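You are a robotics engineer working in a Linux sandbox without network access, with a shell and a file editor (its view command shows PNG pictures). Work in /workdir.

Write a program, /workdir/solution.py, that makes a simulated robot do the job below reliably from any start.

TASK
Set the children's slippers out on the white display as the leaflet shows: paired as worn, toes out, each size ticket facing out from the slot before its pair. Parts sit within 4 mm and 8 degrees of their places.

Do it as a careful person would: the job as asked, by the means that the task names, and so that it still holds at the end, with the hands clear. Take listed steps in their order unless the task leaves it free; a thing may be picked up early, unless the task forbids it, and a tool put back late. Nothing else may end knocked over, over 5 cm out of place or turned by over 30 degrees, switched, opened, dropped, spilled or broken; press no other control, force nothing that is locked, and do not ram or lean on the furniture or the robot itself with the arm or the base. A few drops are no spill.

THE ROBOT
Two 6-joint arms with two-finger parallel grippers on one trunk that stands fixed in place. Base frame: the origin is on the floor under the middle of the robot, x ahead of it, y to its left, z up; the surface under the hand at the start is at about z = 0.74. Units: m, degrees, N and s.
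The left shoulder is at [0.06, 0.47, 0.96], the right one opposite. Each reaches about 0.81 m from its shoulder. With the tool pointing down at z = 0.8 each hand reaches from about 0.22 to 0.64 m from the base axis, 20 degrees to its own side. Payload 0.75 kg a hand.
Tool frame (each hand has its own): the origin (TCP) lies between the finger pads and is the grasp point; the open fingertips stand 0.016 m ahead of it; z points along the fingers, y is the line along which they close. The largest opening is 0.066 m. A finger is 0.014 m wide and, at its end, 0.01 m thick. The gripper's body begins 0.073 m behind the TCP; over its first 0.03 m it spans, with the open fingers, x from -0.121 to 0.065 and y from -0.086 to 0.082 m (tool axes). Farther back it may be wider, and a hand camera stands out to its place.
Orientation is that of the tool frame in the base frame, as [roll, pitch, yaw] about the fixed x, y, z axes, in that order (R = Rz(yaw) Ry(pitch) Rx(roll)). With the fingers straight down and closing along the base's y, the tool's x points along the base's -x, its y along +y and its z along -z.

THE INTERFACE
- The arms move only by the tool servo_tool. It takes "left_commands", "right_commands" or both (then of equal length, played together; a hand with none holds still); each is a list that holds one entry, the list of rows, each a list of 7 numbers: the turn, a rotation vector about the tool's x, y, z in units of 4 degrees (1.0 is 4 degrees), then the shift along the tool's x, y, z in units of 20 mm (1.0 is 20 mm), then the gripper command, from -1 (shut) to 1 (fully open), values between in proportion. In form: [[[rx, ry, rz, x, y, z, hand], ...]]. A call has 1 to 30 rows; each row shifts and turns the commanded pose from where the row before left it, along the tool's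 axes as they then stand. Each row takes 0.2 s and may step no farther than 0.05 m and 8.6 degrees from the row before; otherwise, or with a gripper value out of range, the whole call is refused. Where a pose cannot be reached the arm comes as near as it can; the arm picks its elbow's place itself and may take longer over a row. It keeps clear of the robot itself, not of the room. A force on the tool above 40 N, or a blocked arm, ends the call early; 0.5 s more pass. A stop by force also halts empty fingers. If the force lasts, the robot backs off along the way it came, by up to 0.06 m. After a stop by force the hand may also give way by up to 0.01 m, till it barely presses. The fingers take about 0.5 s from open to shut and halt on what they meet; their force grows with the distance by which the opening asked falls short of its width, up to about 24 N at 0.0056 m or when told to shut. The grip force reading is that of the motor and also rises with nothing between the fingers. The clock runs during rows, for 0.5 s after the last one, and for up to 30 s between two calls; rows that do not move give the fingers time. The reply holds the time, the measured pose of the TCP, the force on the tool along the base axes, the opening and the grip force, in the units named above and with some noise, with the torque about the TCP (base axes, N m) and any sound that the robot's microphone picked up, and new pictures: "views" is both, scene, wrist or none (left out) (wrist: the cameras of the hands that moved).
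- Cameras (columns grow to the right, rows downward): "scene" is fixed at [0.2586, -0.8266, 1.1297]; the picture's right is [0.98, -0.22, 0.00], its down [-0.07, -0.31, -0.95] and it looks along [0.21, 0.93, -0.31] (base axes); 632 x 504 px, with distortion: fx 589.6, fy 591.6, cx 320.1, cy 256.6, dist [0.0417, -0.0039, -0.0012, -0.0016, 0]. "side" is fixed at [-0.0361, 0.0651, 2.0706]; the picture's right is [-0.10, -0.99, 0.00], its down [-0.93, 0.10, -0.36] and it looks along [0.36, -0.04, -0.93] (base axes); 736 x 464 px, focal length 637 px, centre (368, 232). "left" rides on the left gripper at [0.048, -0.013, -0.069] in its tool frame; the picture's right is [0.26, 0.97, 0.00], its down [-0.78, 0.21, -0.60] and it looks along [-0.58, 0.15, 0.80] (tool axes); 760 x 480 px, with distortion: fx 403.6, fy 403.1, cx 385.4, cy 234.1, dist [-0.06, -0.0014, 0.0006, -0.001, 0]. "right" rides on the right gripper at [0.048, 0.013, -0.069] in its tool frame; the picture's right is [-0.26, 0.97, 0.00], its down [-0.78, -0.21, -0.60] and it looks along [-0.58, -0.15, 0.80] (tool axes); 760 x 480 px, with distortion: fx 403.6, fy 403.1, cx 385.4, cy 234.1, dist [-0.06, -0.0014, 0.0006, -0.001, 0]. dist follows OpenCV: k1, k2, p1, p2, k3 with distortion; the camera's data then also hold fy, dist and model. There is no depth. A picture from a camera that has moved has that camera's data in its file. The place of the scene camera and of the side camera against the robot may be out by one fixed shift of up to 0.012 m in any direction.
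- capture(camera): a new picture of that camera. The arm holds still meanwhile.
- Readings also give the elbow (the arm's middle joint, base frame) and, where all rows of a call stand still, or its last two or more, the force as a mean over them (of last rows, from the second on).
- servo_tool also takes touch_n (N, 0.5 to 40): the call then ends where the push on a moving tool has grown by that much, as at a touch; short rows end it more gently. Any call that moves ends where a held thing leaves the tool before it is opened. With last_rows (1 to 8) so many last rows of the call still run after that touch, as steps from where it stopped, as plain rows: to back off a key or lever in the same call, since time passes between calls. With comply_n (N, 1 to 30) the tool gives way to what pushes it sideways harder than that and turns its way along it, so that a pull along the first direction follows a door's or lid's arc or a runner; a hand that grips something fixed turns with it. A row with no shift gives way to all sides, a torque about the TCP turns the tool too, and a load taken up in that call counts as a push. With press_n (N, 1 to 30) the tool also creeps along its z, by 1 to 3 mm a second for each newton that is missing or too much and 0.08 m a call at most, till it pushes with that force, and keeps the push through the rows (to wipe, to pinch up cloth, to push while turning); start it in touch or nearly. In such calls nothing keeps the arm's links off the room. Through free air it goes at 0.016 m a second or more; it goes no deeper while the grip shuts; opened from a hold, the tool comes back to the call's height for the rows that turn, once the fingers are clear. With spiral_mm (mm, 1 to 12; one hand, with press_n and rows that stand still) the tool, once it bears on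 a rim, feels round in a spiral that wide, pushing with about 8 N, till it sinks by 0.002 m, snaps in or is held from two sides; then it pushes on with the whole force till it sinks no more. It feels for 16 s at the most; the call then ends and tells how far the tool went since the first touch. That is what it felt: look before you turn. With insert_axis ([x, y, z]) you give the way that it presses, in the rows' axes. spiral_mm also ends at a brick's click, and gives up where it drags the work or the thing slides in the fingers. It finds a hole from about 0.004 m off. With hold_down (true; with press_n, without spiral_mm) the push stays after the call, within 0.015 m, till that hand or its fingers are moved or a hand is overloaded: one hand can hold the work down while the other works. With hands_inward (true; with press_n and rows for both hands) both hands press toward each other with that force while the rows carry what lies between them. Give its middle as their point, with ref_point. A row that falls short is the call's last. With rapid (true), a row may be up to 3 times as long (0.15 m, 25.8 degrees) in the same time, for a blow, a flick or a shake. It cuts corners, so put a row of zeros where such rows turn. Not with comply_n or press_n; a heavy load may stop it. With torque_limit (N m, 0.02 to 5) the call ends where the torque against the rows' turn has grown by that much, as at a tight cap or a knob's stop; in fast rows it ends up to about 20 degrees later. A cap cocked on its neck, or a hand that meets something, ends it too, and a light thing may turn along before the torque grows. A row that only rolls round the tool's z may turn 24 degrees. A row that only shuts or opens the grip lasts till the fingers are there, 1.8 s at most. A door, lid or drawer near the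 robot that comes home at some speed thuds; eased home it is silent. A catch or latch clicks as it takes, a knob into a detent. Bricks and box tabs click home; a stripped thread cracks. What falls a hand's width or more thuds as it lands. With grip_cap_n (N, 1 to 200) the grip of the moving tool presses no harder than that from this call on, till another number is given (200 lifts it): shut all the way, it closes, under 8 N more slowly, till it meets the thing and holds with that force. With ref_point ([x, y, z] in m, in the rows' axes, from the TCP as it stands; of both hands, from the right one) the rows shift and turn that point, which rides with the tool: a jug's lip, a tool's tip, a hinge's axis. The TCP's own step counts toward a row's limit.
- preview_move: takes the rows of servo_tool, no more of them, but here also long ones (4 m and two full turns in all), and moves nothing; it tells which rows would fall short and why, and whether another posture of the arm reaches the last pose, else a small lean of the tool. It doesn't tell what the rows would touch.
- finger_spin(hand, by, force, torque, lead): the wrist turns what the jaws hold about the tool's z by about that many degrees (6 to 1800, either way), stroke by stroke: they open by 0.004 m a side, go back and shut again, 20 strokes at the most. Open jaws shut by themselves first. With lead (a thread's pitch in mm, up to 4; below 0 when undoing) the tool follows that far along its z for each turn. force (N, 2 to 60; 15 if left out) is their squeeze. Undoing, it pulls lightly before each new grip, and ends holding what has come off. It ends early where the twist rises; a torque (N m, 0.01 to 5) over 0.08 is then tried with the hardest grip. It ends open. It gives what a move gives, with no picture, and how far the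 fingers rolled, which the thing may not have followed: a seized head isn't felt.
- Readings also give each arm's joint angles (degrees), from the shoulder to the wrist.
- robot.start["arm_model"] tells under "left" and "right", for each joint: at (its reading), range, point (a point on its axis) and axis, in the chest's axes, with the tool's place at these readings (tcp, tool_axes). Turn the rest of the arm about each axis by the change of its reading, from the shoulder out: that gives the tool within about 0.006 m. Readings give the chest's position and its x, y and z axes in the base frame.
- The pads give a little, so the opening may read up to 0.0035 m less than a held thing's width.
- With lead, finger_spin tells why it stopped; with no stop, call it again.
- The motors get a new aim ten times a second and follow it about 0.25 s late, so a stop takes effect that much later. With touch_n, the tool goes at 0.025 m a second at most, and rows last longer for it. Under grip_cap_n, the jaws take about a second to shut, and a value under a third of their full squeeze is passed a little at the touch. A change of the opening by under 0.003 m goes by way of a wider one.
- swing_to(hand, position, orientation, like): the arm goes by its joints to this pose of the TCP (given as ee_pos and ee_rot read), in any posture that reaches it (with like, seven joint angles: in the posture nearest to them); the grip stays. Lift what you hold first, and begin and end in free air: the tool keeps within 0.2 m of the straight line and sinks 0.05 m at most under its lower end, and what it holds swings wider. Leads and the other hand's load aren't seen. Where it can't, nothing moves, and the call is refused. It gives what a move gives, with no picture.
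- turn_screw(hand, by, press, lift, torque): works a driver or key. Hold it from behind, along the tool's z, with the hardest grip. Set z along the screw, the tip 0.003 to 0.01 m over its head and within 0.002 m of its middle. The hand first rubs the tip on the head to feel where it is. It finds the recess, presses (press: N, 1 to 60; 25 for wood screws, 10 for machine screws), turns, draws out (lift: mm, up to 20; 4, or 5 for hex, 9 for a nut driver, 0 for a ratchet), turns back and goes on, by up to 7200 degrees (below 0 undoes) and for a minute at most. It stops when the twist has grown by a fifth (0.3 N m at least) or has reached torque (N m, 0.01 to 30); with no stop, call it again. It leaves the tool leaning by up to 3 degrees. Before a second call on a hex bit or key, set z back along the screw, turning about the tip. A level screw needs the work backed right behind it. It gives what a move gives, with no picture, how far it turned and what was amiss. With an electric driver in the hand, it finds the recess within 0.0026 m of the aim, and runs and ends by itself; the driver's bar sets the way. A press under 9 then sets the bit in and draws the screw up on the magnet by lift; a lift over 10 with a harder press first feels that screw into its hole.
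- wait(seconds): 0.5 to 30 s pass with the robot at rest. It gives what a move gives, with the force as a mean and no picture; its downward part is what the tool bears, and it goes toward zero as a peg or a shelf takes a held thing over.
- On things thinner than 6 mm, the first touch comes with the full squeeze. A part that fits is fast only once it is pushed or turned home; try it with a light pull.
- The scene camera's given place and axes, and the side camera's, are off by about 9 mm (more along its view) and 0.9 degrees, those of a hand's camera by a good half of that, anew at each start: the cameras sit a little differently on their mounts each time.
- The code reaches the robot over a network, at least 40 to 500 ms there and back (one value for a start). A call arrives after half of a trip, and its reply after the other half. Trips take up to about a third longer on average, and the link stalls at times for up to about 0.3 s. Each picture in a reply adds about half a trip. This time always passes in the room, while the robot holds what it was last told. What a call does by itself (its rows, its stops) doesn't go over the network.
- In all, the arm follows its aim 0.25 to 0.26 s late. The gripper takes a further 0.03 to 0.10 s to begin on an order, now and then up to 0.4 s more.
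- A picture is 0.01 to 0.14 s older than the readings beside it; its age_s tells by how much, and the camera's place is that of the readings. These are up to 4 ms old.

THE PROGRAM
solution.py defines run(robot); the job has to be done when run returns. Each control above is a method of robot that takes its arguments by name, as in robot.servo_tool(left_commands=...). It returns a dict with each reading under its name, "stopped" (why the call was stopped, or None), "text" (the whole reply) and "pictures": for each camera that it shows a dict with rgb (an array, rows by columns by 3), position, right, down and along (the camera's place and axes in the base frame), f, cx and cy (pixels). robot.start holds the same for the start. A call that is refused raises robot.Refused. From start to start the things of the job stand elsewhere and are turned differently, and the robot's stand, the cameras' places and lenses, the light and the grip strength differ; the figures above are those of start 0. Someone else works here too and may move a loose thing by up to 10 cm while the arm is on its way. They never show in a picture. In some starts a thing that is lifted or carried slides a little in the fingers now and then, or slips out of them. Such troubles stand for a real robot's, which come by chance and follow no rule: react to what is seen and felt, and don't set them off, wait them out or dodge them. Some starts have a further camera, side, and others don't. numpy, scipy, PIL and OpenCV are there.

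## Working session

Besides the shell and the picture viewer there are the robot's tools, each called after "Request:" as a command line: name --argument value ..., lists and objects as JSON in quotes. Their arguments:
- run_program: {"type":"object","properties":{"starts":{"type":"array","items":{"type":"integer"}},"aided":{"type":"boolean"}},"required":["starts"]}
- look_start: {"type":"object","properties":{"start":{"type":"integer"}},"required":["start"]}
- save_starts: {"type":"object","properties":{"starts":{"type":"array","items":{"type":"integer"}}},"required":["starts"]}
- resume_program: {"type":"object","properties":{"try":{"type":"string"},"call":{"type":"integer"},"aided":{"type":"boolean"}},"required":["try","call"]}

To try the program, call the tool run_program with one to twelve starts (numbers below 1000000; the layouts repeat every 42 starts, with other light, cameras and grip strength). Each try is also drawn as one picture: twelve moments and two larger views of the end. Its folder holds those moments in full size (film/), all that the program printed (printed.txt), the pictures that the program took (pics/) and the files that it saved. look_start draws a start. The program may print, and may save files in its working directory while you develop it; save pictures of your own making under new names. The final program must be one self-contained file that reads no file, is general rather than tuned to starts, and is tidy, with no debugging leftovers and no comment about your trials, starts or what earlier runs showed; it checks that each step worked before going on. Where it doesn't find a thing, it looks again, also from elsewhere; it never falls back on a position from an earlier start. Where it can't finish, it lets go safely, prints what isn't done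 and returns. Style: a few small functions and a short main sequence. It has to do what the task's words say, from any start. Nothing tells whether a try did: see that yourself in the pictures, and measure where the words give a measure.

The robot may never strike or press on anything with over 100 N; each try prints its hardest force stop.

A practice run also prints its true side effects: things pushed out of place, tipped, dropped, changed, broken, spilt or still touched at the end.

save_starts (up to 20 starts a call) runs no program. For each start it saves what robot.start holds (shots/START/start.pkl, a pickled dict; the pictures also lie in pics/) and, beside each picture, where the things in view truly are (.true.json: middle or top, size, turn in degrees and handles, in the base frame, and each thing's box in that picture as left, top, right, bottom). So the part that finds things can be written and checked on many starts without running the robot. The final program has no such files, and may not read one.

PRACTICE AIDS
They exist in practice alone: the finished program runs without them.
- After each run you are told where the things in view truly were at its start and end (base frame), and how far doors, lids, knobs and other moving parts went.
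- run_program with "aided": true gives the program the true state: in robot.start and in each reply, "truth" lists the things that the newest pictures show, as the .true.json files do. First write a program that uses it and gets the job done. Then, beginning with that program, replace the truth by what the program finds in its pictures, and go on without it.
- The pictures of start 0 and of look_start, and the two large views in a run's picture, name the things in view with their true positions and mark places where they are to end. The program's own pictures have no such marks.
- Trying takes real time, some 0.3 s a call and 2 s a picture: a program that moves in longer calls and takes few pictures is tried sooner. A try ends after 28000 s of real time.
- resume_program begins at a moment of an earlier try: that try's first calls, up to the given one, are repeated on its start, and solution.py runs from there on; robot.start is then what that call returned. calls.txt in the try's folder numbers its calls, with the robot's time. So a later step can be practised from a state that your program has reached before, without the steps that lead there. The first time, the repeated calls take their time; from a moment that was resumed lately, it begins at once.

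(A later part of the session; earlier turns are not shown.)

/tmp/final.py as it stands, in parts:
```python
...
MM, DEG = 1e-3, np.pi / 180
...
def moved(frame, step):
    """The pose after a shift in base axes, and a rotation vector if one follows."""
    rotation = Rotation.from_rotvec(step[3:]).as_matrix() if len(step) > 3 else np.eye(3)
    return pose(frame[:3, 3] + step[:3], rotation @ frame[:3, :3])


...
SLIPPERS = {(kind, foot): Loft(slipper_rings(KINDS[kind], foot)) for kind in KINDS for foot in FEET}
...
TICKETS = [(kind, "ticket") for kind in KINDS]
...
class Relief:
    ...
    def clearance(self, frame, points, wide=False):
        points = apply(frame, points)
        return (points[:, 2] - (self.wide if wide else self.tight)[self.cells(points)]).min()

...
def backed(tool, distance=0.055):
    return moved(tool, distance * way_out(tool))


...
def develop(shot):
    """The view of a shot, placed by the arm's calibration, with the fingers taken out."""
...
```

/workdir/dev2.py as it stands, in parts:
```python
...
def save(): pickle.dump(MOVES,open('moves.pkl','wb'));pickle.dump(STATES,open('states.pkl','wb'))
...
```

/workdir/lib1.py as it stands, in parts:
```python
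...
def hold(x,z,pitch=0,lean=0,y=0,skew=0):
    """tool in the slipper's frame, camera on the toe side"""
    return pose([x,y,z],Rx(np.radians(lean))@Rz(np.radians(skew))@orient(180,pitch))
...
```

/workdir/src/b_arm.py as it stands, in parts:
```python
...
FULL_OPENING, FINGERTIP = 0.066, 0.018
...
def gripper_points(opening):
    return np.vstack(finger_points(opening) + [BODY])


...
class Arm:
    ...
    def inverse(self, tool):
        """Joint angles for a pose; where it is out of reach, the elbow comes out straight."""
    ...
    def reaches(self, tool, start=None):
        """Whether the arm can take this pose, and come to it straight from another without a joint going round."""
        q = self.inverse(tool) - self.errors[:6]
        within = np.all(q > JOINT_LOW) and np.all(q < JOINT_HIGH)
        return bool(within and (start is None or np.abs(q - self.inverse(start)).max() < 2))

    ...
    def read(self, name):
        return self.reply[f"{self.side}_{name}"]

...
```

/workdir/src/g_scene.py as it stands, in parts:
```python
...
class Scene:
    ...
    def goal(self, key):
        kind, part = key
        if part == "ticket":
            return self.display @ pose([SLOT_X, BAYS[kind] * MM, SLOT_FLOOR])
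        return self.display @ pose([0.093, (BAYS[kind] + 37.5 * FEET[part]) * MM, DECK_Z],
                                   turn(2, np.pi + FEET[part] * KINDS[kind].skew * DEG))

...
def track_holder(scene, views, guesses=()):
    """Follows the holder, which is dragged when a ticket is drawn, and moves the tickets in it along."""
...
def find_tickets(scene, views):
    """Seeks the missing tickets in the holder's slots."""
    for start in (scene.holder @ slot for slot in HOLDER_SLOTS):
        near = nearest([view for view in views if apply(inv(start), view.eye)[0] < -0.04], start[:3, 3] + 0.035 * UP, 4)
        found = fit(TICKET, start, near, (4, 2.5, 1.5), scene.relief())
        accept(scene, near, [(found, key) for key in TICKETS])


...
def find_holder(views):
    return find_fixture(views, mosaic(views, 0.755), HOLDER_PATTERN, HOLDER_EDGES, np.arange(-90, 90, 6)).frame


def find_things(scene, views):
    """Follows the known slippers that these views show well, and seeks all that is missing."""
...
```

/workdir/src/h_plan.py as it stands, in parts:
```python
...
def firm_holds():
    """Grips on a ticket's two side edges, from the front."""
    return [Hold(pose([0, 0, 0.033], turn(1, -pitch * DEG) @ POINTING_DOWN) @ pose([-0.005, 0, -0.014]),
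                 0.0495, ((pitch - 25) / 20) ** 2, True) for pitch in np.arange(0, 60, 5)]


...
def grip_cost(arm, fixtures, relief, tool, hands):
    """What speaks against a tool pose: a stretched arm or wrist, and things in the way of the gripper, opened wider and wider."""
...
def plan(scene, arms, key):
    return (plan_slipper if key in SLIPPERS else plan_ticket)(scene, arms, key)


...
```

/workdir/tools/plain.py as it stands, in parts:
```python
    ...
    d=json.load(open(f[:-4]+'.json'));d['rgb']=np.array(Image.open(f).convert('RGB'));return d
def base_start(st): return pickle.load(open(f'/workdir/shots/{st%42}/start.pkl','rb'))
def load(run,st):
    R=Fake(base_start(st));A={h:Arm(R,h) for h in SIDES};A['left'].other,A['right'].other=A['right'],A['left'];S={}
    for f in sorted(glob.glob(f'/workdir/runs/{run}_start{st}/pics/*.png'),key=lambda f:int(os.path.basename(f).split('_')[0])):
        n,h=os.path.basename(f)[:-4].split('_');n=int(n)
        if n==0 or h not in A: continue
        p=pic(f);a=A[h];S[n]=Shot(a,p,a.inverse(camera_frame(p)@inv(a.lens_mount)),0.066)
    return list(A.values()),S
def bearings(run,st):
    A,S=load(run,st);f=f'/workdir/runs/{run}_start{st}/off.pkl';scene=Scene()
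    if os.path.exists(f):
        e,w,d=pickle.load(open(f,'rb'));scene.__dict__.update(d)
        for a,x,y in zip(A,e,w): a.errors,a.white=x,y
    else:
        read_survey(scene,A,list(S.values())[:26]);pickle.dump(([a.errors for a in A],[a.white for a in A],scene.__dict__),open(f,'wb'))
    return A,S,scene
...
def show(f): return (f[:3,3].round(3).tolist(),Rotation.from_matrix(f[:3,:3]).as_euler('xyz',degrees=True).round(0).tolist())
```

View /workdir/v/f91_c.png

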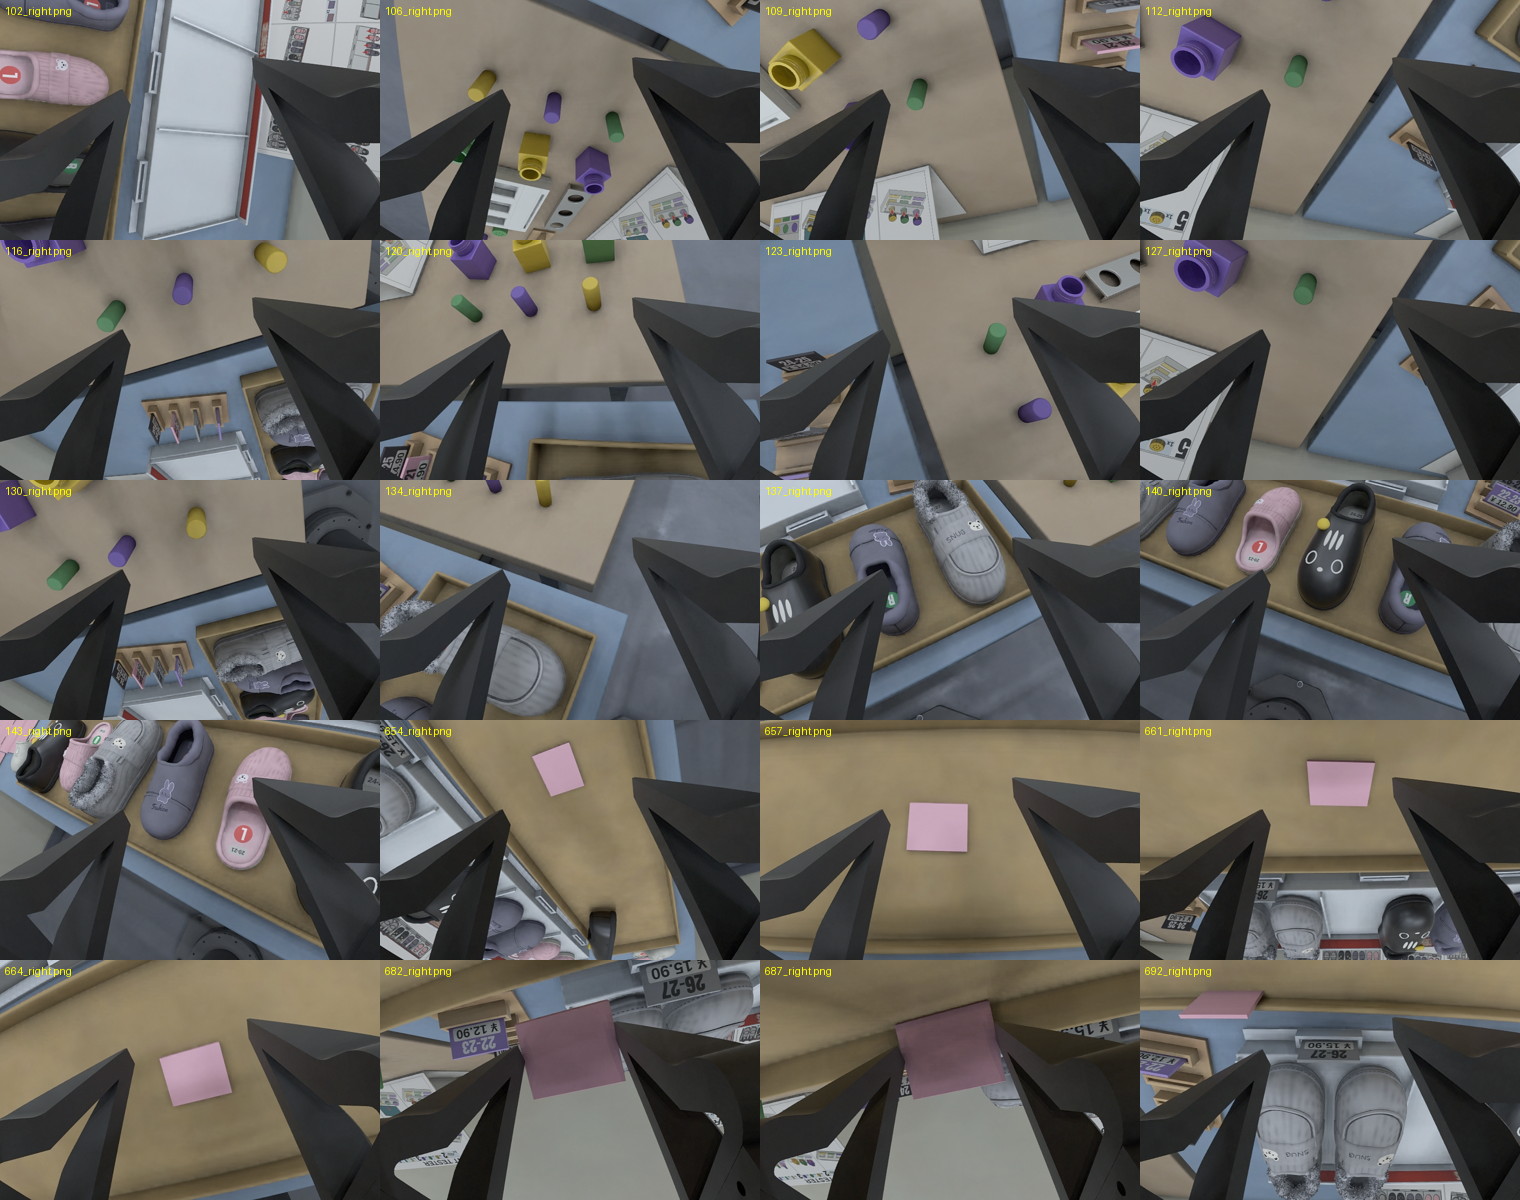

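```bash
cd /workdir && sed -n '/^MAP_/,$p' src/c_vision.py; grep -n "^def \|^class " src/c_vision.py
```

```text
MAP_CELL, MAP_X, MAP_Y = 0.004, np.arange(0.2, 0.9, 0.004), np.arange(-0.68, 0.68, 0.004)


def mosaic(views, z):
    """The table from above: what most of the steep views show at this height."""
    points = grid(MAP_X, MAP_Y, [z]).reshape(len(MAP_X), len(MAP_Y), 3)
    layers = []
    for view in views:
        shade, seen = view.sample(points)
        layers.append(np.where((seen & (unit(view.eye - points)[..., 2] > 0.6))[..., None], shade, np.inf))
    layers = np.sort(layers, axis=0)
    middle = np.take_along_axis(layers, np.isfinite(layers).sum(0, keepdims=True) // 2, 0)[0]
    return np.where(np.isfinite(middle), middle, np.median(middle[np.isfinite(middle[..., 0])], axis=0))


def search(picture, patches, yaws):
    """The place on the table where a mosaic best shows a pattern.

    Each patch is two corners in mm, and weights for the mean log colour between them.
    """
    best, reach = (-np.inf, None), np.arange(-110, 111) * MAP_CELL / MM
    for yaw in yaws:
        spots = (grid(reach, reach) @ turn(2, yaw)[:2, :2]).reshape(len(reach), len(reach), 2)
        masks = [np.all((spots >= low) & (spots < high), axis=2) for low, high, _ in patches]
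        kernel = sum(mask[..., None] * np.array(patch[2]) / mask.sum() for mask, patch in zip(masks, patches))
        score = sum(cv2.filter2D(picture[..., k], -1, kernel[..., k], borderType=cv2.BORDER_REPLICATE) for k in range(3))
        i, j = np.unravel_index(score.argmax(), score.shape)
        if score[i, j] > best[0]:
            best = score[i, j], pose([MAP_X[i], MAP_Y[j], TABLE_Z], turn(2, yaw))
    return best[1]
5:class View:
58:def find_edges(view, points, normals, darker, reach):
78:class Loft:
97:class Wire:
113:class Card:
135:def edge_misses(shape, frame, views, reach, relief):
160:def fit(shape, start, views, reaches, relief=None, spread=STANDING):
182:def mosaic(views, z):
194:def search(picture, patches, yaws):
```

View /workdir/v/f105_a.png

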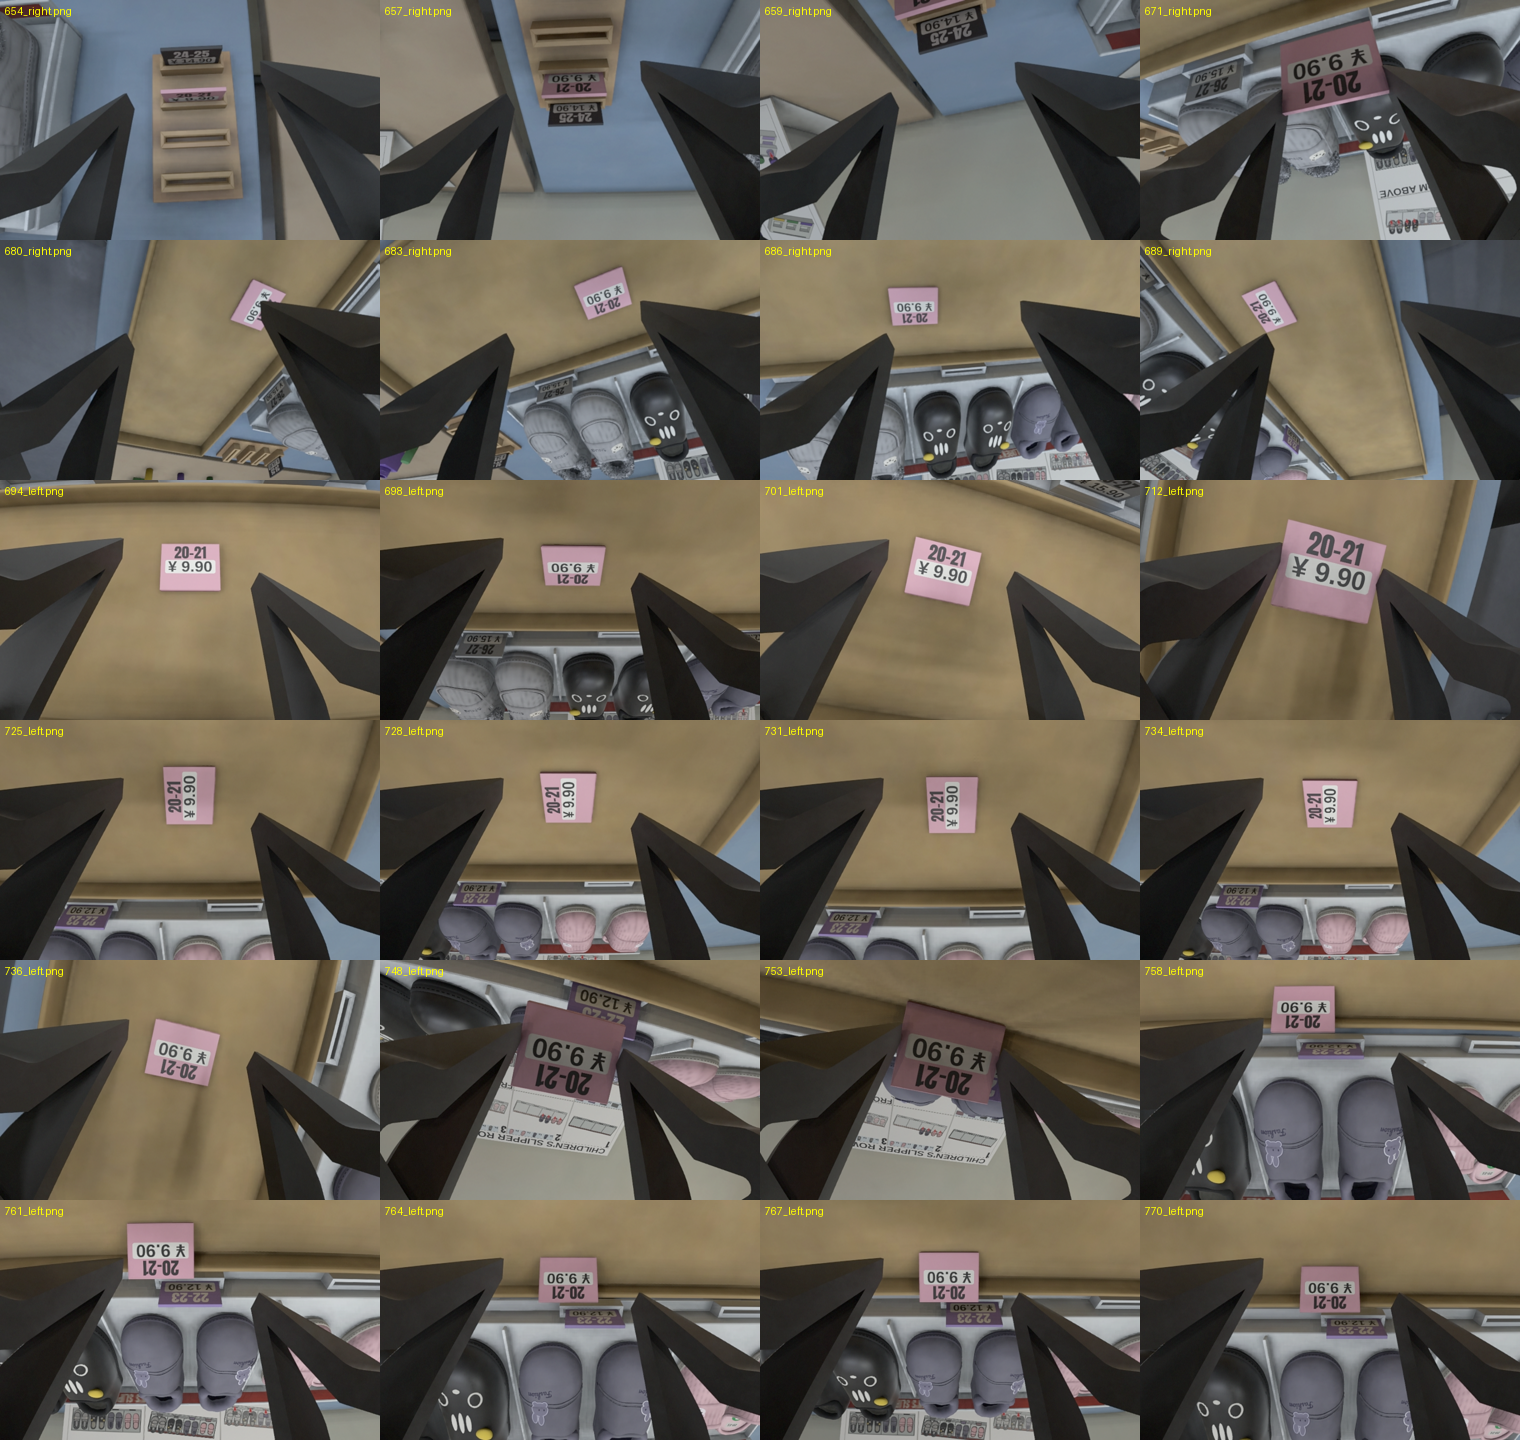

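```bash
cd /workdir && cat > tools/sheet.py <<'E'
from PIL import Image, ImageDraw
import glob
def m(run,ns,out,c=4,w=380,h=240):
    W=Image.new('RGB',(c*w,((len(ns)+c-1)//c)*h))
    for i,n in enumerate(ns):
        f=glob.glob(f'/workdir/runs/{run}/pics/{n:03d}_*.png')[0]
        im=Image.open(f).convert('RGB').point(lambda v:int(255*(v/255)**.7)).resize((w,h));ImageDraw.Draw(im).text((5,5),f.split('/')[-1],fill='yellow')
        W.paste(im,((i%c)*w,(i//c)*h))
    W.save(out)
E
python3 -c "
exec(open('tools/sheet.py').read())
m('037_start105',[773,775,785,790,795,798,802,805,808,811,929,932,935,938,940,951,958,964,967,1043],'/workdir/v/f105_b.png')"
```

```text
(no output)
```

View /workdir/v/f105_b.png

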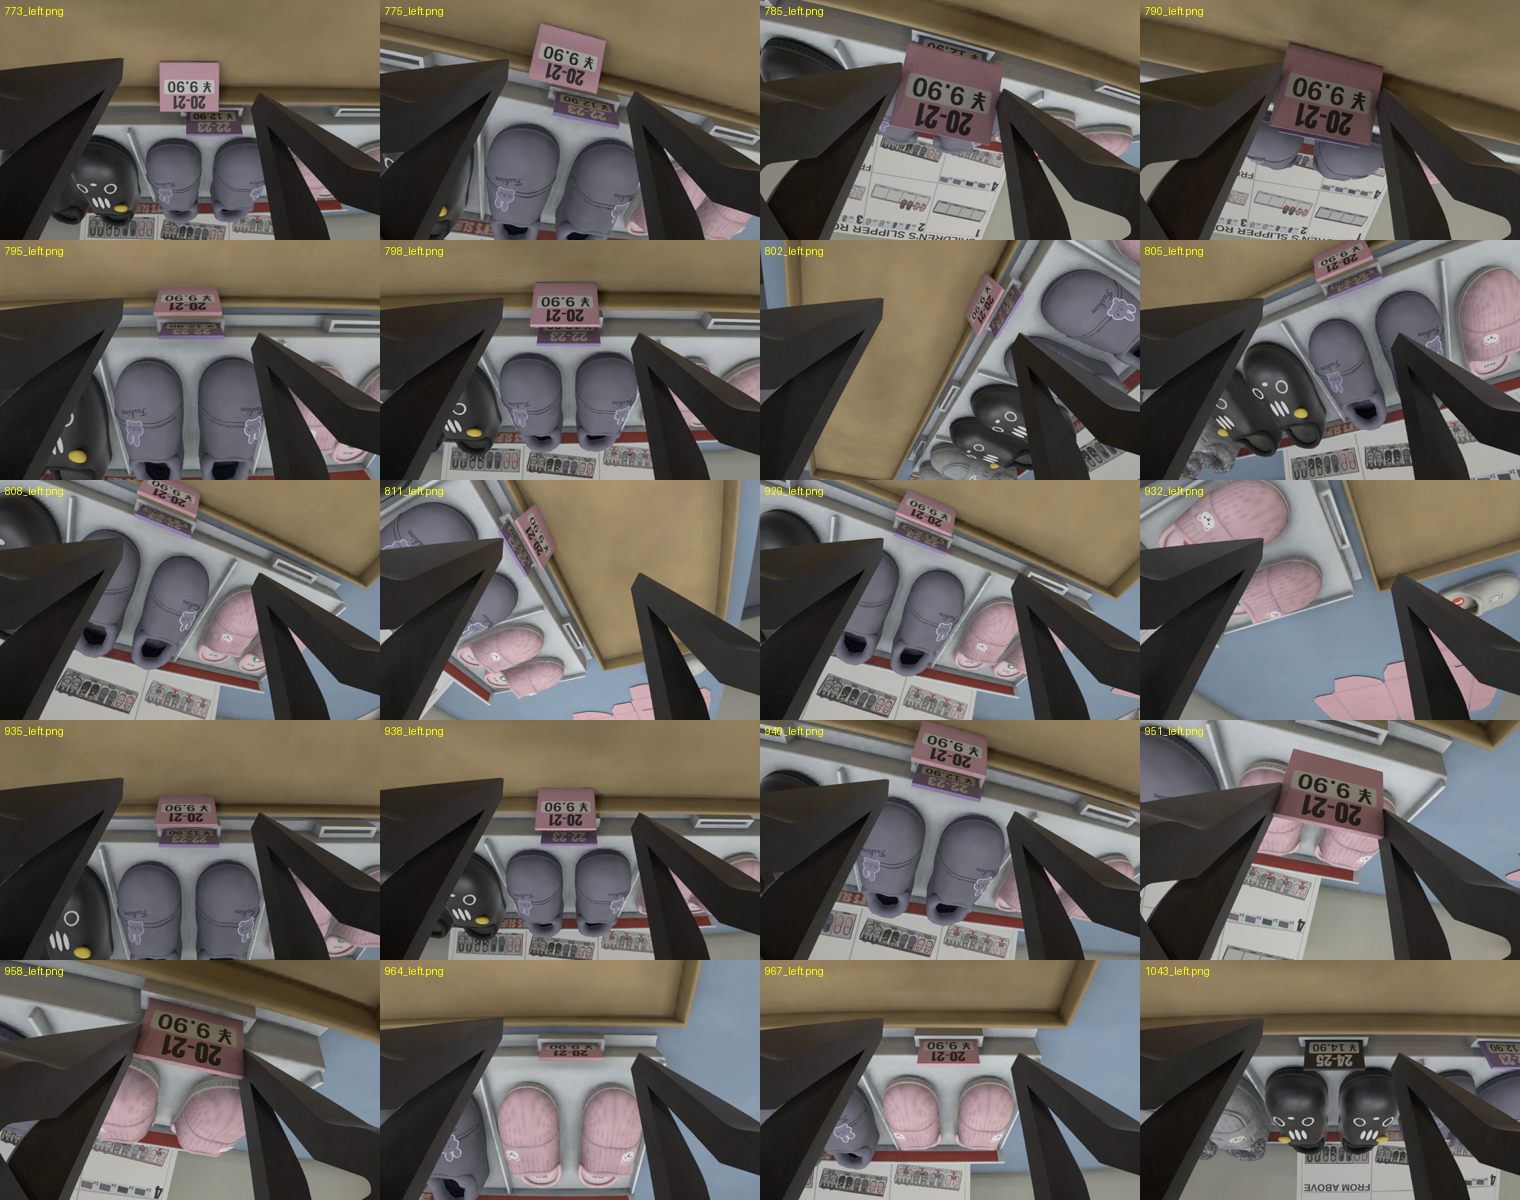

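```bash
cd /workdir && cat > /tmp/c.py <<'E'
exec(open('/workdir/tools/plain.py').read())
A,S,scene=bearings('037',91);scene.__dict__.update(pickle.load(open('/tmp/sc91.pkl','rb')))
bl=('black','left');F=scene.things[bl]
V=[develop(S[n]) for n in S if 134<=n<=174]
track_holder(scene,V);track_holder(scene,V,[find_holder(V)]);find_tickets(scene,V);print(show(scene.holder))
pickle.dump(scene.__dict__,open('/tmp/sc91.pkl','wb'))
for k in SLIPPERS: scene.things[k]=scene.goal(k)
for k in TICKETS: print(k,show(scene.things[k]))
key=('purple','ticket')
def pr(p): print(round(p[0],1),[(l.arm.side,round(l.hold.cost,1),show(l.place)[0],(l.arm.inverse(l.place@l.hold.frame)/DEG).round(0).tolist()) for l in p[1]])
for k in TICKETS: print(k,end=' ');pr(plan(scene,A,k))
scene.things[bl]=F
for k in TICKETS: print('with slipper',k,end=' ');pr(plan(scene,A,k))
for k in TICKETS:
    if k!=key: scene.things[k]=scene.goal(k)
pr(plan(scene,A,key))
scene.things[bl]=scene.goal(bl)
pr(plan(scene,A,key))
E
time python3 /tmp/c.py
```

```text
([0.629, -0.286, 0.739], [0.0, 0.0, -11.0])
('pink', 'ticket') ([0.647, -0.289, 0.745], [0.0, 0.0, -11.0])
('purple', 'ticket') ([0.577, -0.277, 0.746], [0.0, 0.0, -11.0])
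('black', 'ticket') ([0.682, -0.297, 0.745], [0.0, 0.0, -11.0])
('grey', 'ticket') ([0.611, -0.283, 0.746], [0.0, 0.0, -11.0])
('pink', 'ticket') 13.1 [('right', np.float64(1.0), [0.517, 0.001, 0.742], [55.0, 63.0, 46.0, -39.0, 54.0, 74.0]), ('left', np.float64(1.0), [0.518, 0.221, 0.742], [-37.0, 35.0, 104.0, 68.0, 23.0, -96.0]), ('left', np.float64(0.0), [0.556, 0.363, 0.742], [-14.0, 32.0, 103.0, 16.0, 22.0, -28.0])]
('purple', 'ticket') 9.8 [('right', np.float64(1.0), [0.517, 0.001, 0.742], [55.0, 63.0, 46.0, -39.0, 54.0, 74.0]), ('left', np.float64(1.0), [0.556, 0.205, 0.743], [-37.0, 39.0, 99.0, 83.0, 25.0, -111.0])]
('black', 'ticket') 9.8 [('right', np.float64(1.0), [0.517, 0.001, 0.742], [55.0, 63.0, 46.0, -39.0, 54.0, 74.0]), ('left', np.float64(1.0), [0.556, 0.047, 0.743], [-50.0, 57.0, 62.0, 53.0, 43.0, -85.0])]
('grey', 'ticket') 3.3 [('right', np.float64(0.0), [0.556, -0.111, 0.744], [41.0, 52.0, 63.0, -22.0, 48.0, 53.0])]
with slipper ('pink', 'ticket') 13.1 [('right', np.float64(1.0), [0.517, 0.001, 0.742], [55.0, 63.0, 46.0, -39.0, 54.0, 74.0]), ('left', np.float64(1.0), [0.518, 0.221, 0.742], [-37.0, 35.0, 104.0, 68.0, 23.0, -96.0]), ('left', np.float64(0.0), [0.556, 0.363, 0.742], [-14.0, 32.0, 103.0, 16.0, 22.0, -28.0])]
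with slipper ('purple', 'ticket') 9.8 [('right', np.float64(1.0), [0.517, 0.001, 0.742], [55.0, 63.0, 46.0, -39.0, 54.0, 74.0]), ('left', np.float64(1.0), [0.556, 0.205, 0.743], [-37.0, 39.0, 99.0, 83.0, 25.0, -111.0])]
with slipper ('black', 'ticket') 9.8 [('right', np.float64(1.0), [0.517, 0.001, 0.742], [55.0, 63.0, 46.0, -39.0, 54.0, 74.0]), ('left', np.float64(1.0), [0.556, 0.047, 0.743], [-50.0, 57.0, 62.0, 53.0, 43.0, -85.0])]
with slipper ('grey', 'ticket') 3.3 [('right', np.float64(0.0), [0.556, -0.111, 0.744], [41.0, 52.0, 63.0, -22.0, 48.0, 53.0])]
9.8 [('right', np.float64(1.0), [0.517, 0.001, 0.742], [55.0, 63.0, 46.0, -39.0, 54.0, 74.0]), ('left', np.float64(1.0), [0.556, 0.205, 0.743], [-37.0, 39.0, 99.0, 83.0, 25.0, -111.0])]
9.8 [('right', np.float64(1.0), [0.517, 0.001, 0.742], [55.0, 63.0, 46.0, -39.0, 54.0, 74.0]), ('left', np.float64(1.0), [0.556, 0.205, 0.743], [-37.0, 39.0, 99.0, 83.0, 25.0, -111.0])]
real	0m8.874s
user	0m10.339s
sys	0m0.789s
```

```bash
cd /workdir && cat > /tmp/d.py <<'E'
exec(open('/workdir/tools/plain.py').read())
A,S,scene=bearings('037',91);scene.__dict__.update(pickle.load(open('/tmp/sc91.pkl','rb')))
bl=('black','left');F=scene.things[bl]
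for k in SLIPPERS: scene.things[k]=scene.goal(k)
scene.things[bl]=F
key=('purple','ticket');arm=A[1]
print([np.round(a.errors[:6]/DEG,1) for a in A])
fixtures,relief=scene.relief(scene.things),scene.relief([key])
def why(tool,hands):
    way=[backed(tool,g) for g in (0,.015,.035)]
    return 'reach %s %s fix %.1f rel %.1f'%(arm.reaches(tool),arm.reaches(backed(tool),tool),1e3*min(fixtures.clearance(s,hands[0]) for s in way),1e3*min(relief.clearance(s,hands[0]) for s in way)),(arm.inverse(tool)/DEG).round(0),(arm.inverse(backed(tool))/DEG).round(0)
hands=[gripper_points(min(.0495+.011,FULL_OPENING)+r) for r in (0,.004,.008)]
for dx in (0,-.003,-.006):
  print(dx)
  for h,p in zip(firm_holds(),range(0,60,5)):
    t=moved(scene.things[key],np.array([dx,0,0]))@h.frame
    print(p,*why(t,hands),round(grip_cost(arm,fixtures,relief,t,hands),1))
E
time python3 /tmp/d.py; python3 -c "
exec(open('tools/sheet.py').read())
m('037_start91',[552,555,558,561,564,568,570,583,594,600,603,607,610,612,625,634],'/workdir/v/f91_d.png')"
```

```text
[array([-0.5, -0. ,  0.2,  1.6, -0.4, -0.6]), array([ 1.6,  0.5, -0.2, -3.7, -0.7, -4.3])]
0
0 reach True True fix 15.0 rel 15.0 [20. 53. 57.  0. 70. 31.] [20. 49. 54.  0. 78. 31.] 0.0
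5 reach True True fix 14.9 rel 14.9 [21. 49. 64. -3. 63. 33.] [21. 45. 62. -3. 70. 33.] 0.0
10 reach True True fix 14.8 rel 14.8 [22. 46. 71. -6. 55. 36.] [22. 41. 68. -6. 62. 35.] 0.0
15 reach True True fix 14.8 rel 14.8 [ 23.  44.  76. -11.  48.  41.] [ 23.  39.  74. -10.  55.  39.] 0.0
20 reach True True fix 14.7 rel 14.7 [ 25.  42.  81. -17.  42.  46.] [ 25.  36.  80. -15.  49.  44.] 0.0
25 reach True True fix 14.7 rel 14.7 [ 26.  40.  86. -25.  36.  54.] [ 26.  34.  84. -21.  43.  50.] 0.0
30 reach True True fix 14.8 rel 14.8 [ 27.  39.  90. -35.  32.  65.] [ 27.  33.  89. -30.  38.  58.] 0.0
35 reach True True fix 14.9 rel 14.9 [ 28.  38.  94. -49.  28.  79.] [ 28.  32.  93. -40.  34.  69.] 0.0
40 reach True True fix 15.0 rel 15.0 [ 29.  38.  97. -65.  27.  95.] [ 29.  31.  97. -53.  31.  82.] 0.0
45 reach True True fix 15.1 rel 15.1 [ 31.  38. 100. -80.  28. 111.] [ 31.  31. 100. -68.  30.  97.] 0.0
50 reach True True fix 15.3 rel 15.3 [ 32.  39. 102. -94.  31. 125.] [ 32.  32. 103. -82.  31. 111.] 0.0
55 reach True True fix 15.5 rel 15.5 [  33.   40.  104. -104.   36.  136.] [ 33.  32. 105. -94.  34. 124.] 0.0
-0.003
0 reach True True fix 15.0 rel 15.0 [20. 52. 58.  0. 70. 31.] [20. 48. 55.  0. 77. 31.] 0.0
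5 reach True True fix 14.9 rel 14.9 [21. 49. 65. -3. 62. 33.] [21. 44. 63. -3. 69. 33.] 0.0
10 reach True True fix 14.8 rel 14.8 [22. 46. 72. -6. 55. 36.] [22. 41. 69. -6. 62. 36.] 0.0
15 reach True True fix 14.7 rel 14.7 [ 23.  43.  77. -11.  48.  41.] [ 23.  38.  75. -10.  55.  39.] 0.0
20 reach True True fix 14.7 rel 14.7 [ 25.  41.  82. -17.  42.  47.] [ 25.  36.  80. -15.  49.  44.] 0.0
25 reach True True fix 14.7 rel 14.7 [ 26.  40.  87. -25.  36.  55.] [ 26.  34.  85. -22.  43.  50.] 0.0
30 reach True True fix 14.8 rel 14.8 [ 27.  39.  91. -36.  31.  66.] [ 27.  32.  90. -30.  38.  59.] 0.0
35 reach True True fix 14.9 rel 14.9 [ 28.  38.  95. -49.  28.  80.] [ 28.  31.  94. -41.  33.  69.] 0.0
40 reach True True fix 15.0 rel 15.0 [ 30.  38.  98. -65.  27.  96.] [ 30.  31.  97. -54.  31.  83.] 0.0
45 reach True True fix 15.1 rel 15.1 [ 31.  38. 100. -81.  28. 112.] [ 31.  31. 100. -68.  30.  97.] 0.0
50 reach True True fix 15.3 rel 15.3 [ 32.  39. 103. -94.  31. 126.] [ 32.  31. 103. -82.  31. 112.] 0.0
55 reach True True fix 15.5 rel 15.5 [  33.   40.  105. -105.   36.  137.] [ 33.  32. 105. -94.  35. 125.] 0.0
-0.006
0 reach True True fix 15.0 rel 15.0 [20. 51. 60.  0. 69. 31.] [20. 47. 57.  0. 76. 31.] 0.0
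5 reach True True fix 14.9 rel 14.9 [21. 48. 67. -3. 62. 33.] [21. 43. 64. -3. 69. 33.] 0.0
10 reach True True fix 14.8 rel 14.8 [22. 45. 73. -6. 54. 37.] [22. 40. 70. -6. 61. 36.] 0.0
15 reach True True fix 14.7 rel 14.7 [ 24.  43.  78. -11.  48.  41.] [ 24.  37.  76. -10.  55.  39.] 0.0
20 reach True True fix 14.7 rel 14.7 [ 25.  41.  83. -17.  41.  47.] [ 25.  35.  81. -15.  48.  44.] 0.0
25 reach True True fix 14.7 rel 14.7 [ 26.  39.  88. -25.  36.  55.] [ 26.  33.  86. -22.  42.  51.] 0.0
30 reach True True fix 14.8 rel 14.8 [ 27.  38.  92. -36.  31.  66.] [ 27.  32.  90. -30.  37.  59.] 0.0
35 reach True True fix 14.8 rel 14.8 [ 29.  38.  95. -50.  28.  80.] [ 29.  31.  94. -41.  33.  70.] 0.0
40 reach True True fix 15.0 rel 15.0 [ 30.  37.  98. -66.  27.  97.] [ 30.  31.  98. -54.  31.  83.] 0.0
45 reach True True fix 15.1 rel 15.1 [ 31.  38. 101. -81.  28. 113.] [ 31.  30. 101. -69.  30.  98.] 0.0
50 reach True True fix 15.3 rel 15.3 [ 32.  39. 103. -95.  31. 127.] [ 32.  31. 104. -83.  32. 113.] 0.0
55 reach True True fix 15.5 rel 15.5 [  33.   40.  105. -105.   36.  137.] [ 33.  32. 106. -95.  35. 125.] 0.0
real	0m4.318s
user	0m5.007s
sys	0m0.272s
```

View /workdir/v/f91_d.png

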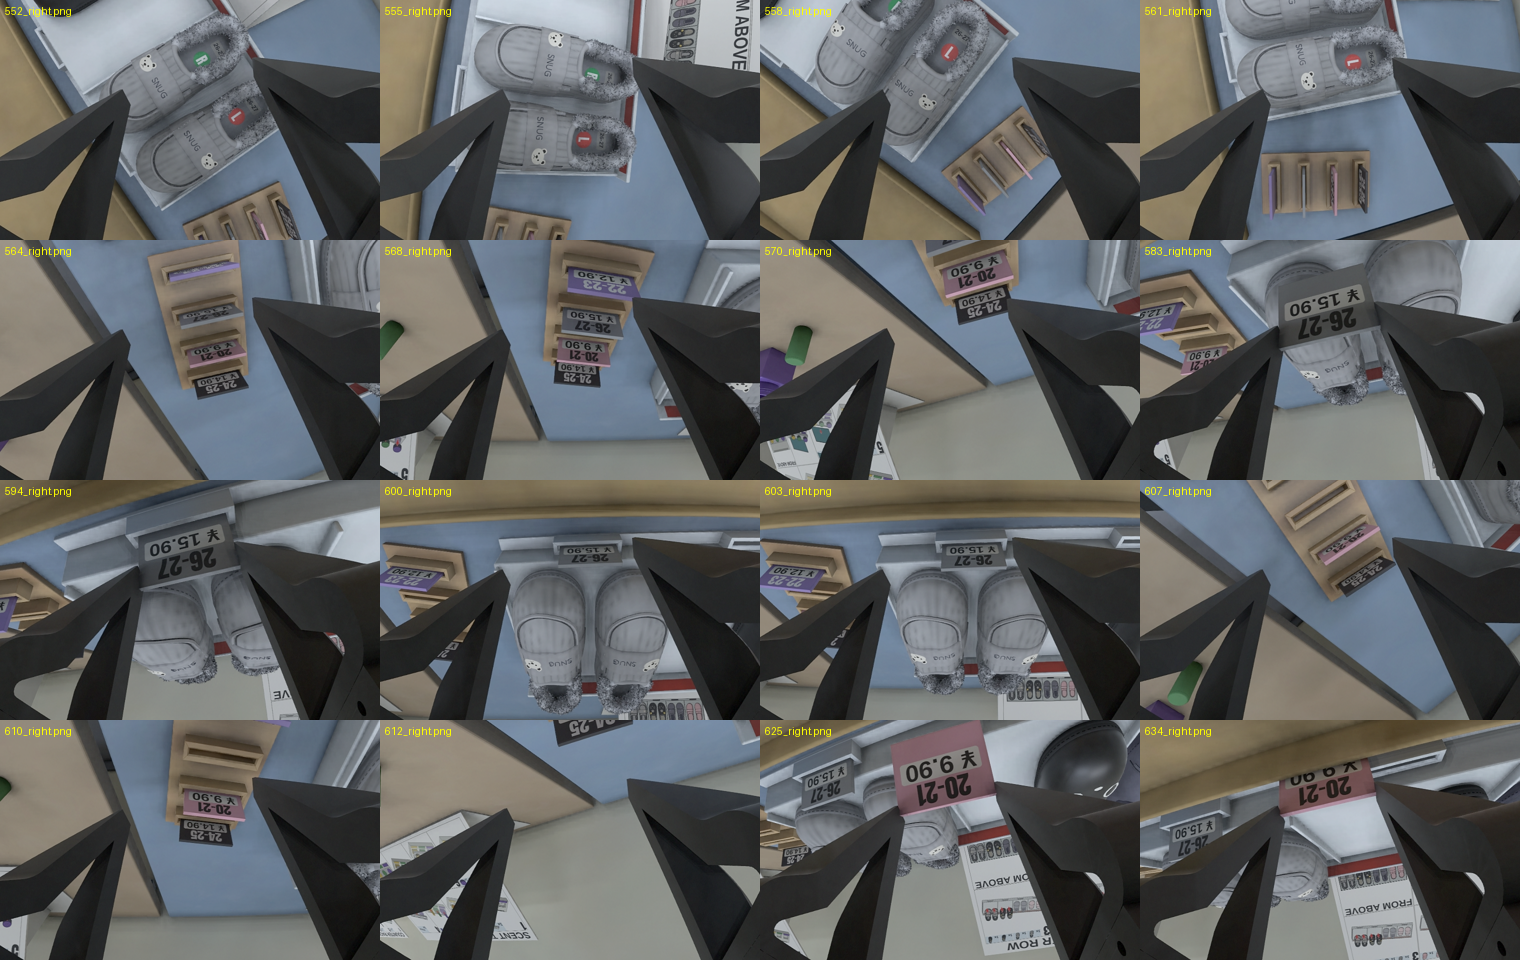

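```bash
cd /workdir && cat > /tmp/e.py <<'E'
exec(open('/workdir/tools/plain.py').read())
A,S,scene=bearings('037',91)
print([k for k in TICKETS if k in scene.things])
for hi in (116,130,174):
    V=[develop(S[n]) for n in S if 106<=n<=hi]
    find_things(scene,V);print(hi,show(scene.holder),[(k[0],show(scene.things[k])) for k in TICKETS if k in scene.things],flush=True)
E
time python3 /tmp/e.py
```

```text
[]
116 ([0.596, -0.628, 0.74], [0.0, -0.0, -23.0]) []
130 ([0.596, -0.628, 0.74], [0.0, -0.0, -23.0]) []
174 ([0.629, -0.286, 0.739], [0.0, 0.0, -11.0]) [('pink', ([0.648, -0.289, 0.745], [0.0, 0.0, -11.0])), ('purple', ([0.577, -0.277, 0.745], [0.0, 0.0, -13.0])), ('black', ([0.683, -0.296, 0.745], [0.0, 0.0, -11.0])), ('grey', ([0.612, -0.282, 0.745], [0.0, 0.0, -12.0]))]
real	0m33.491s
user	0m44.793s
sys	0m1.047s
```

Request:
save_starts --starts '[91,105,162]'

```text
shots/91: start.pkl, pics/000_scene.true.json, pics/000_right.true.json, pics/000_left.true.json, pics/000_side.true.json
shots/105: start.pkl, pics/000_scene.true.json, pics/000_right.true.json, pics/000_left.true.json, pics/000_side.true.json
shots/162: start.pkl, pics/000_scene.true.json, pics/000_right.true.json, pics/000_left.true.json, pics/000_side.true.json
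```

```bash
cd /workdir && sed -i 's#shots/{st%42}/start.pkl#shots/{st}/start.pkl#' tools/plain.py && rm runs/037_start91/off.pkl && cat > /tmp/e.py <<'E'
exec(open('/workdir/tools/plain.py').read())
A,S,scene=bearings('037',91)
print(show(scene.holder),[(k[0],show(scene.things[k])) for k in TICKETS if k in scene.things])
_acc=accept
def accept(scene,views,fits):
    for f,k in sorted(fits,key=lambda e:-e[0].support)[:2]:
        if k in TICKETS: print('   ',k[0],round(f.support,2),show(f.frame))
    _acc(scene,views,fits)
for hi in (116,130,174):
    V=[develop(S[n]) for n in S if 106<=n<=hi]
    find_things(scene,V);print(hi,show(scene.holder),[(k[0],show(scene.things[k])) for k in TICKETS if k in scene.things],flush=True)
pickle.dump(scene.__dict__,open('/tmp/sc91b.pkl','wb'))
E
time python3 /tmp/e.py
```

```text
([0.595, -0.628, 0.74], [0.0, -0.0, -23.0]) [('grey', ([0.563, -0.108, 0.744], [2.0, -11.0, -1.0]))]
    pink 0.0 ([0.545, -0.607, 0.746], [0.0, -0.0, -23.0])
    purple 0.0 ([0.545, -0.607, 0.746], [0.0, -0.0, -23.0])
    pink 0.0 ([0.579, -0.621, 0.746], [0.0, -0.0, -23.0])
    purple 0.0 ([0.579, -0.621, 0.746], [0.0, -0.0, -23.0])
    pink 0.0 ([0.613, -0.636, 0.746], [-0.0, -0.0, -22.0])
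    purple 0.0 ([0.613, -0.636, 0.746], [-0.0, -0.0, -22.0])
    pink 0.0 ([0.642, -0.648, 0.747], [0.0, -0.0, -24.0])
    purple 0.0 ([0.642, -0.648, 0.747], [0.0, -0.0, -24.0])
    pink 0.63 ([0.439, -0.024, 0.791], [159.0, 72.0, 178.0])
    pink 0.59 ([0.475, 0.011, 0.769], [-3.0, 73.0, -168.0])
    purple 0.81 ([0.582, -0.263, 0.739], [24.0, 4.0, 168.0])
    purple 0.8 ([0.584, -0.242, 0.772], [162.0, -5.0, -11.0])
    black 0.62 ([0.49, -0.272, 0.767], [-101.0, -57.0, -169.0])
    black 0.6 ([0.491, -0.308, 0.752], [44.0, -52.0, -141.0])
116 ([0.595, -0.628, 0.74], [0.0, -0.0, -23.0]) [('purple', ([0.584, -0.242, 0.772], [162.0, -5.0, -11.0])), ('grey', ([0.563, -0.108, 0.744], [2.0, -11.0, -1.0]))]
    pink 0.0 ([0.545, -0.607, 0.746], [0.0, -0.0, -23.0])
    purple 0.0 ([0.545, -0.607, 0.746], [0.0, -0.0, -23.0])
    pink 0.0 ([0.579, -0.621, 0.746], [0.0, -0.0, -23.0])
    purple 0.0 ([0.579, -0.621, 0.746], [0.0, -0.0, -23.0])
    pink 0.0 ([0.613, -0.636, 0.746], [-0.0, -0.0, -22.0])
    purple 0.0 ([0.613, -0.636, 0.746], [-0.0, -0.0, -22.0])
    pink 0.03 ([0.647, -0.645, 0.747], [0.0, -0.0, -25.0])
    purple 0.03 ([0.647, -0.645, 0.747], [0.0, -0.0, -25.0])
    pink 0.75 ([0.43, -0.073, 0.797], [94.0, -68.0, 68.0])
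    pink 0.74 ([0.481, -0.06, 0.799], [58.0, -84.0, -15.0])
    black 0.56 ([0.474, -0.312, 0.771], [91.0, 7.0, 125.0])
    black 0.52 ([0.491, -0.307, 0.751], [55.0, -54.0, -147.0])
130 ([0.595, -0.628, 0.74], [0.0, -0.0, -23.0]) [('purple', ([0.584, -0.242, 0.772], [162.0, -5.0, -11.0])), ('grey', ([0.563, -0.108, 0.744], [2.0, -11.0, -1.0]))]
    pink 0.74 ([0.577, -0.277, 0.745], [0.0, 0.0, -13.0])
    purple 0.74 ([0.577, -0.277, 0.745], [0.0, 0.0, -13.0])
    pink 0.77 ([0.612, -0.282, 0.745], [0.0, 0.0, -12.0])
    purple 0.77 ([0.612, -0.282, 0.745], [0.0, 0.0, -12.0])
    pink 0.77 ([0.648, -0.289, 0.745], [0.0, 0.0, -11.0])
    purple 0.77 ([0.648, -0.289, 0.745], [0.0, 0.0, -11.0])
    pink 0.92 ([0.683, -0.296, 0.745], [0.0, 0.0, -12.0])
    purple 0.92 ([0.683, -0.296, 0.745], [0.0, 0.0, -12.0])
174 ([0.629, -0.286, 0.739], [0.0, 0.0, -11.0]) [('pink', ([0.648, -0.289, 0.745], [0.0, 0.0, -11.0])), ('purple', ([0.584, -0.242, 0.772], [162.0, -5.0, -11.0])), ('black', ([0.683, -0.296, 0.745], [0.0, 0.0, -12.0])), ('grey', ([0.563, -0.108, 0.744], [2.0, -11.0, -1.0]))]
real	1m24.182s
user	1m39.010s
sys	0m2.536s
```

Request:
save_starts --starts '[73,74,75,76,77,79,80,81,86,87,101,111,99,107,90,120,64,67,68,70]'

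```text
shots/73: start.pkl, pics/000_scene.true.json, pics/000_right.true.json, pics/000_left.true.json, pics/000_side.true.json
shots/74: start.pkl, pics/000_scene.true.json, pics/000_right.true.json, pics/000_left.true.json, pics/000_side.true.json
shots/75: start.pkl, pics/000_scene.true.json, pics/000_right.true.json, pics/000_left.true.json, pics/000_side.true.json
shots/76: start.pkl, pics/000_scene.true.json, pics/000_right.true.json, pics/000_left.true.json, pics/000_side.true.json
shots/77: start.pkl, pics/000_scene.true.json, pics/000_right.true.json, pics/000_left.true.json, pics/000_side.true.json
shots/79: start.pkl, pics/000_scene.true.json, pics/000_right.true.json, pics/000_left.true.json, pics/000_side.true.json
shots/80: start.pkl, pics/000_scene.true.json, pics/000_right.true.json, pics/000_left.true.json, pics/000_side.true.json
shots/81: start.pkl, pics/000_scene.true.json, pics/000_right.true.json, pics/000_left.true.json, pics/000_side.true.json
shots/86: start.pkl, pics/000_scene.true.json, pics/000_right.true.json, pics/000_left.true.json, pics/000_side.true.json
shots/87: start.pkl, pics/000_scene.true.json, pics/000_right.true.json, pics/000_left.true.json, pics/000_side.true.json
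shots/101: start.pkl, pics/000_scene.true.json, pics/000_right.true.json, pics/000_left.true.json, pics/000_side.true.json
shots/111: start.pkl, pics/000_scene.true.json, pics/000_right.true.json, pics/000_left.true.json, pics/000_side.true.json
shots/99: start.pkl, pics/000_scene.true.json, pics/000_right.true.json, pics/000_left.true.json, pics/000_side.true.json
shots/107: start.pkl, pics/000_scene.true.json, pics/000_right.true.json, pics/000_left.true.json, pics/000_side.true.json
shots/90: start.pkl, pics/000_scene.true.json, pics/000_right.true.json, pics/000_left.true.json, pics/000_side.true.json
shots/120: start.pkl, pics/000_scene.true.json, pics/000_right.true.json, pics/000_left.true.json, pics/000_side.true.json
shots/64: start.pkl, pics/000_scene.true.json, pics/000_right.true.json, pics/000_left.true.json, pics/000_side.true.json
shots/67: start.pkl, pics/000_scene.true.json, pics/000_right.true.json, pics/000_left.true.json, pics/000_side.true.json
shots/68: start.pkl, pics/000_scene.true.json, pics/000_right.true.json, pics/000_left.true.json, pics/000_side.true.json
shots/70: start.pkl, pics/000_scene.true.json, pics/000_right.true.json, pics/000_left.true.json, pics/000_side.true.json
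```

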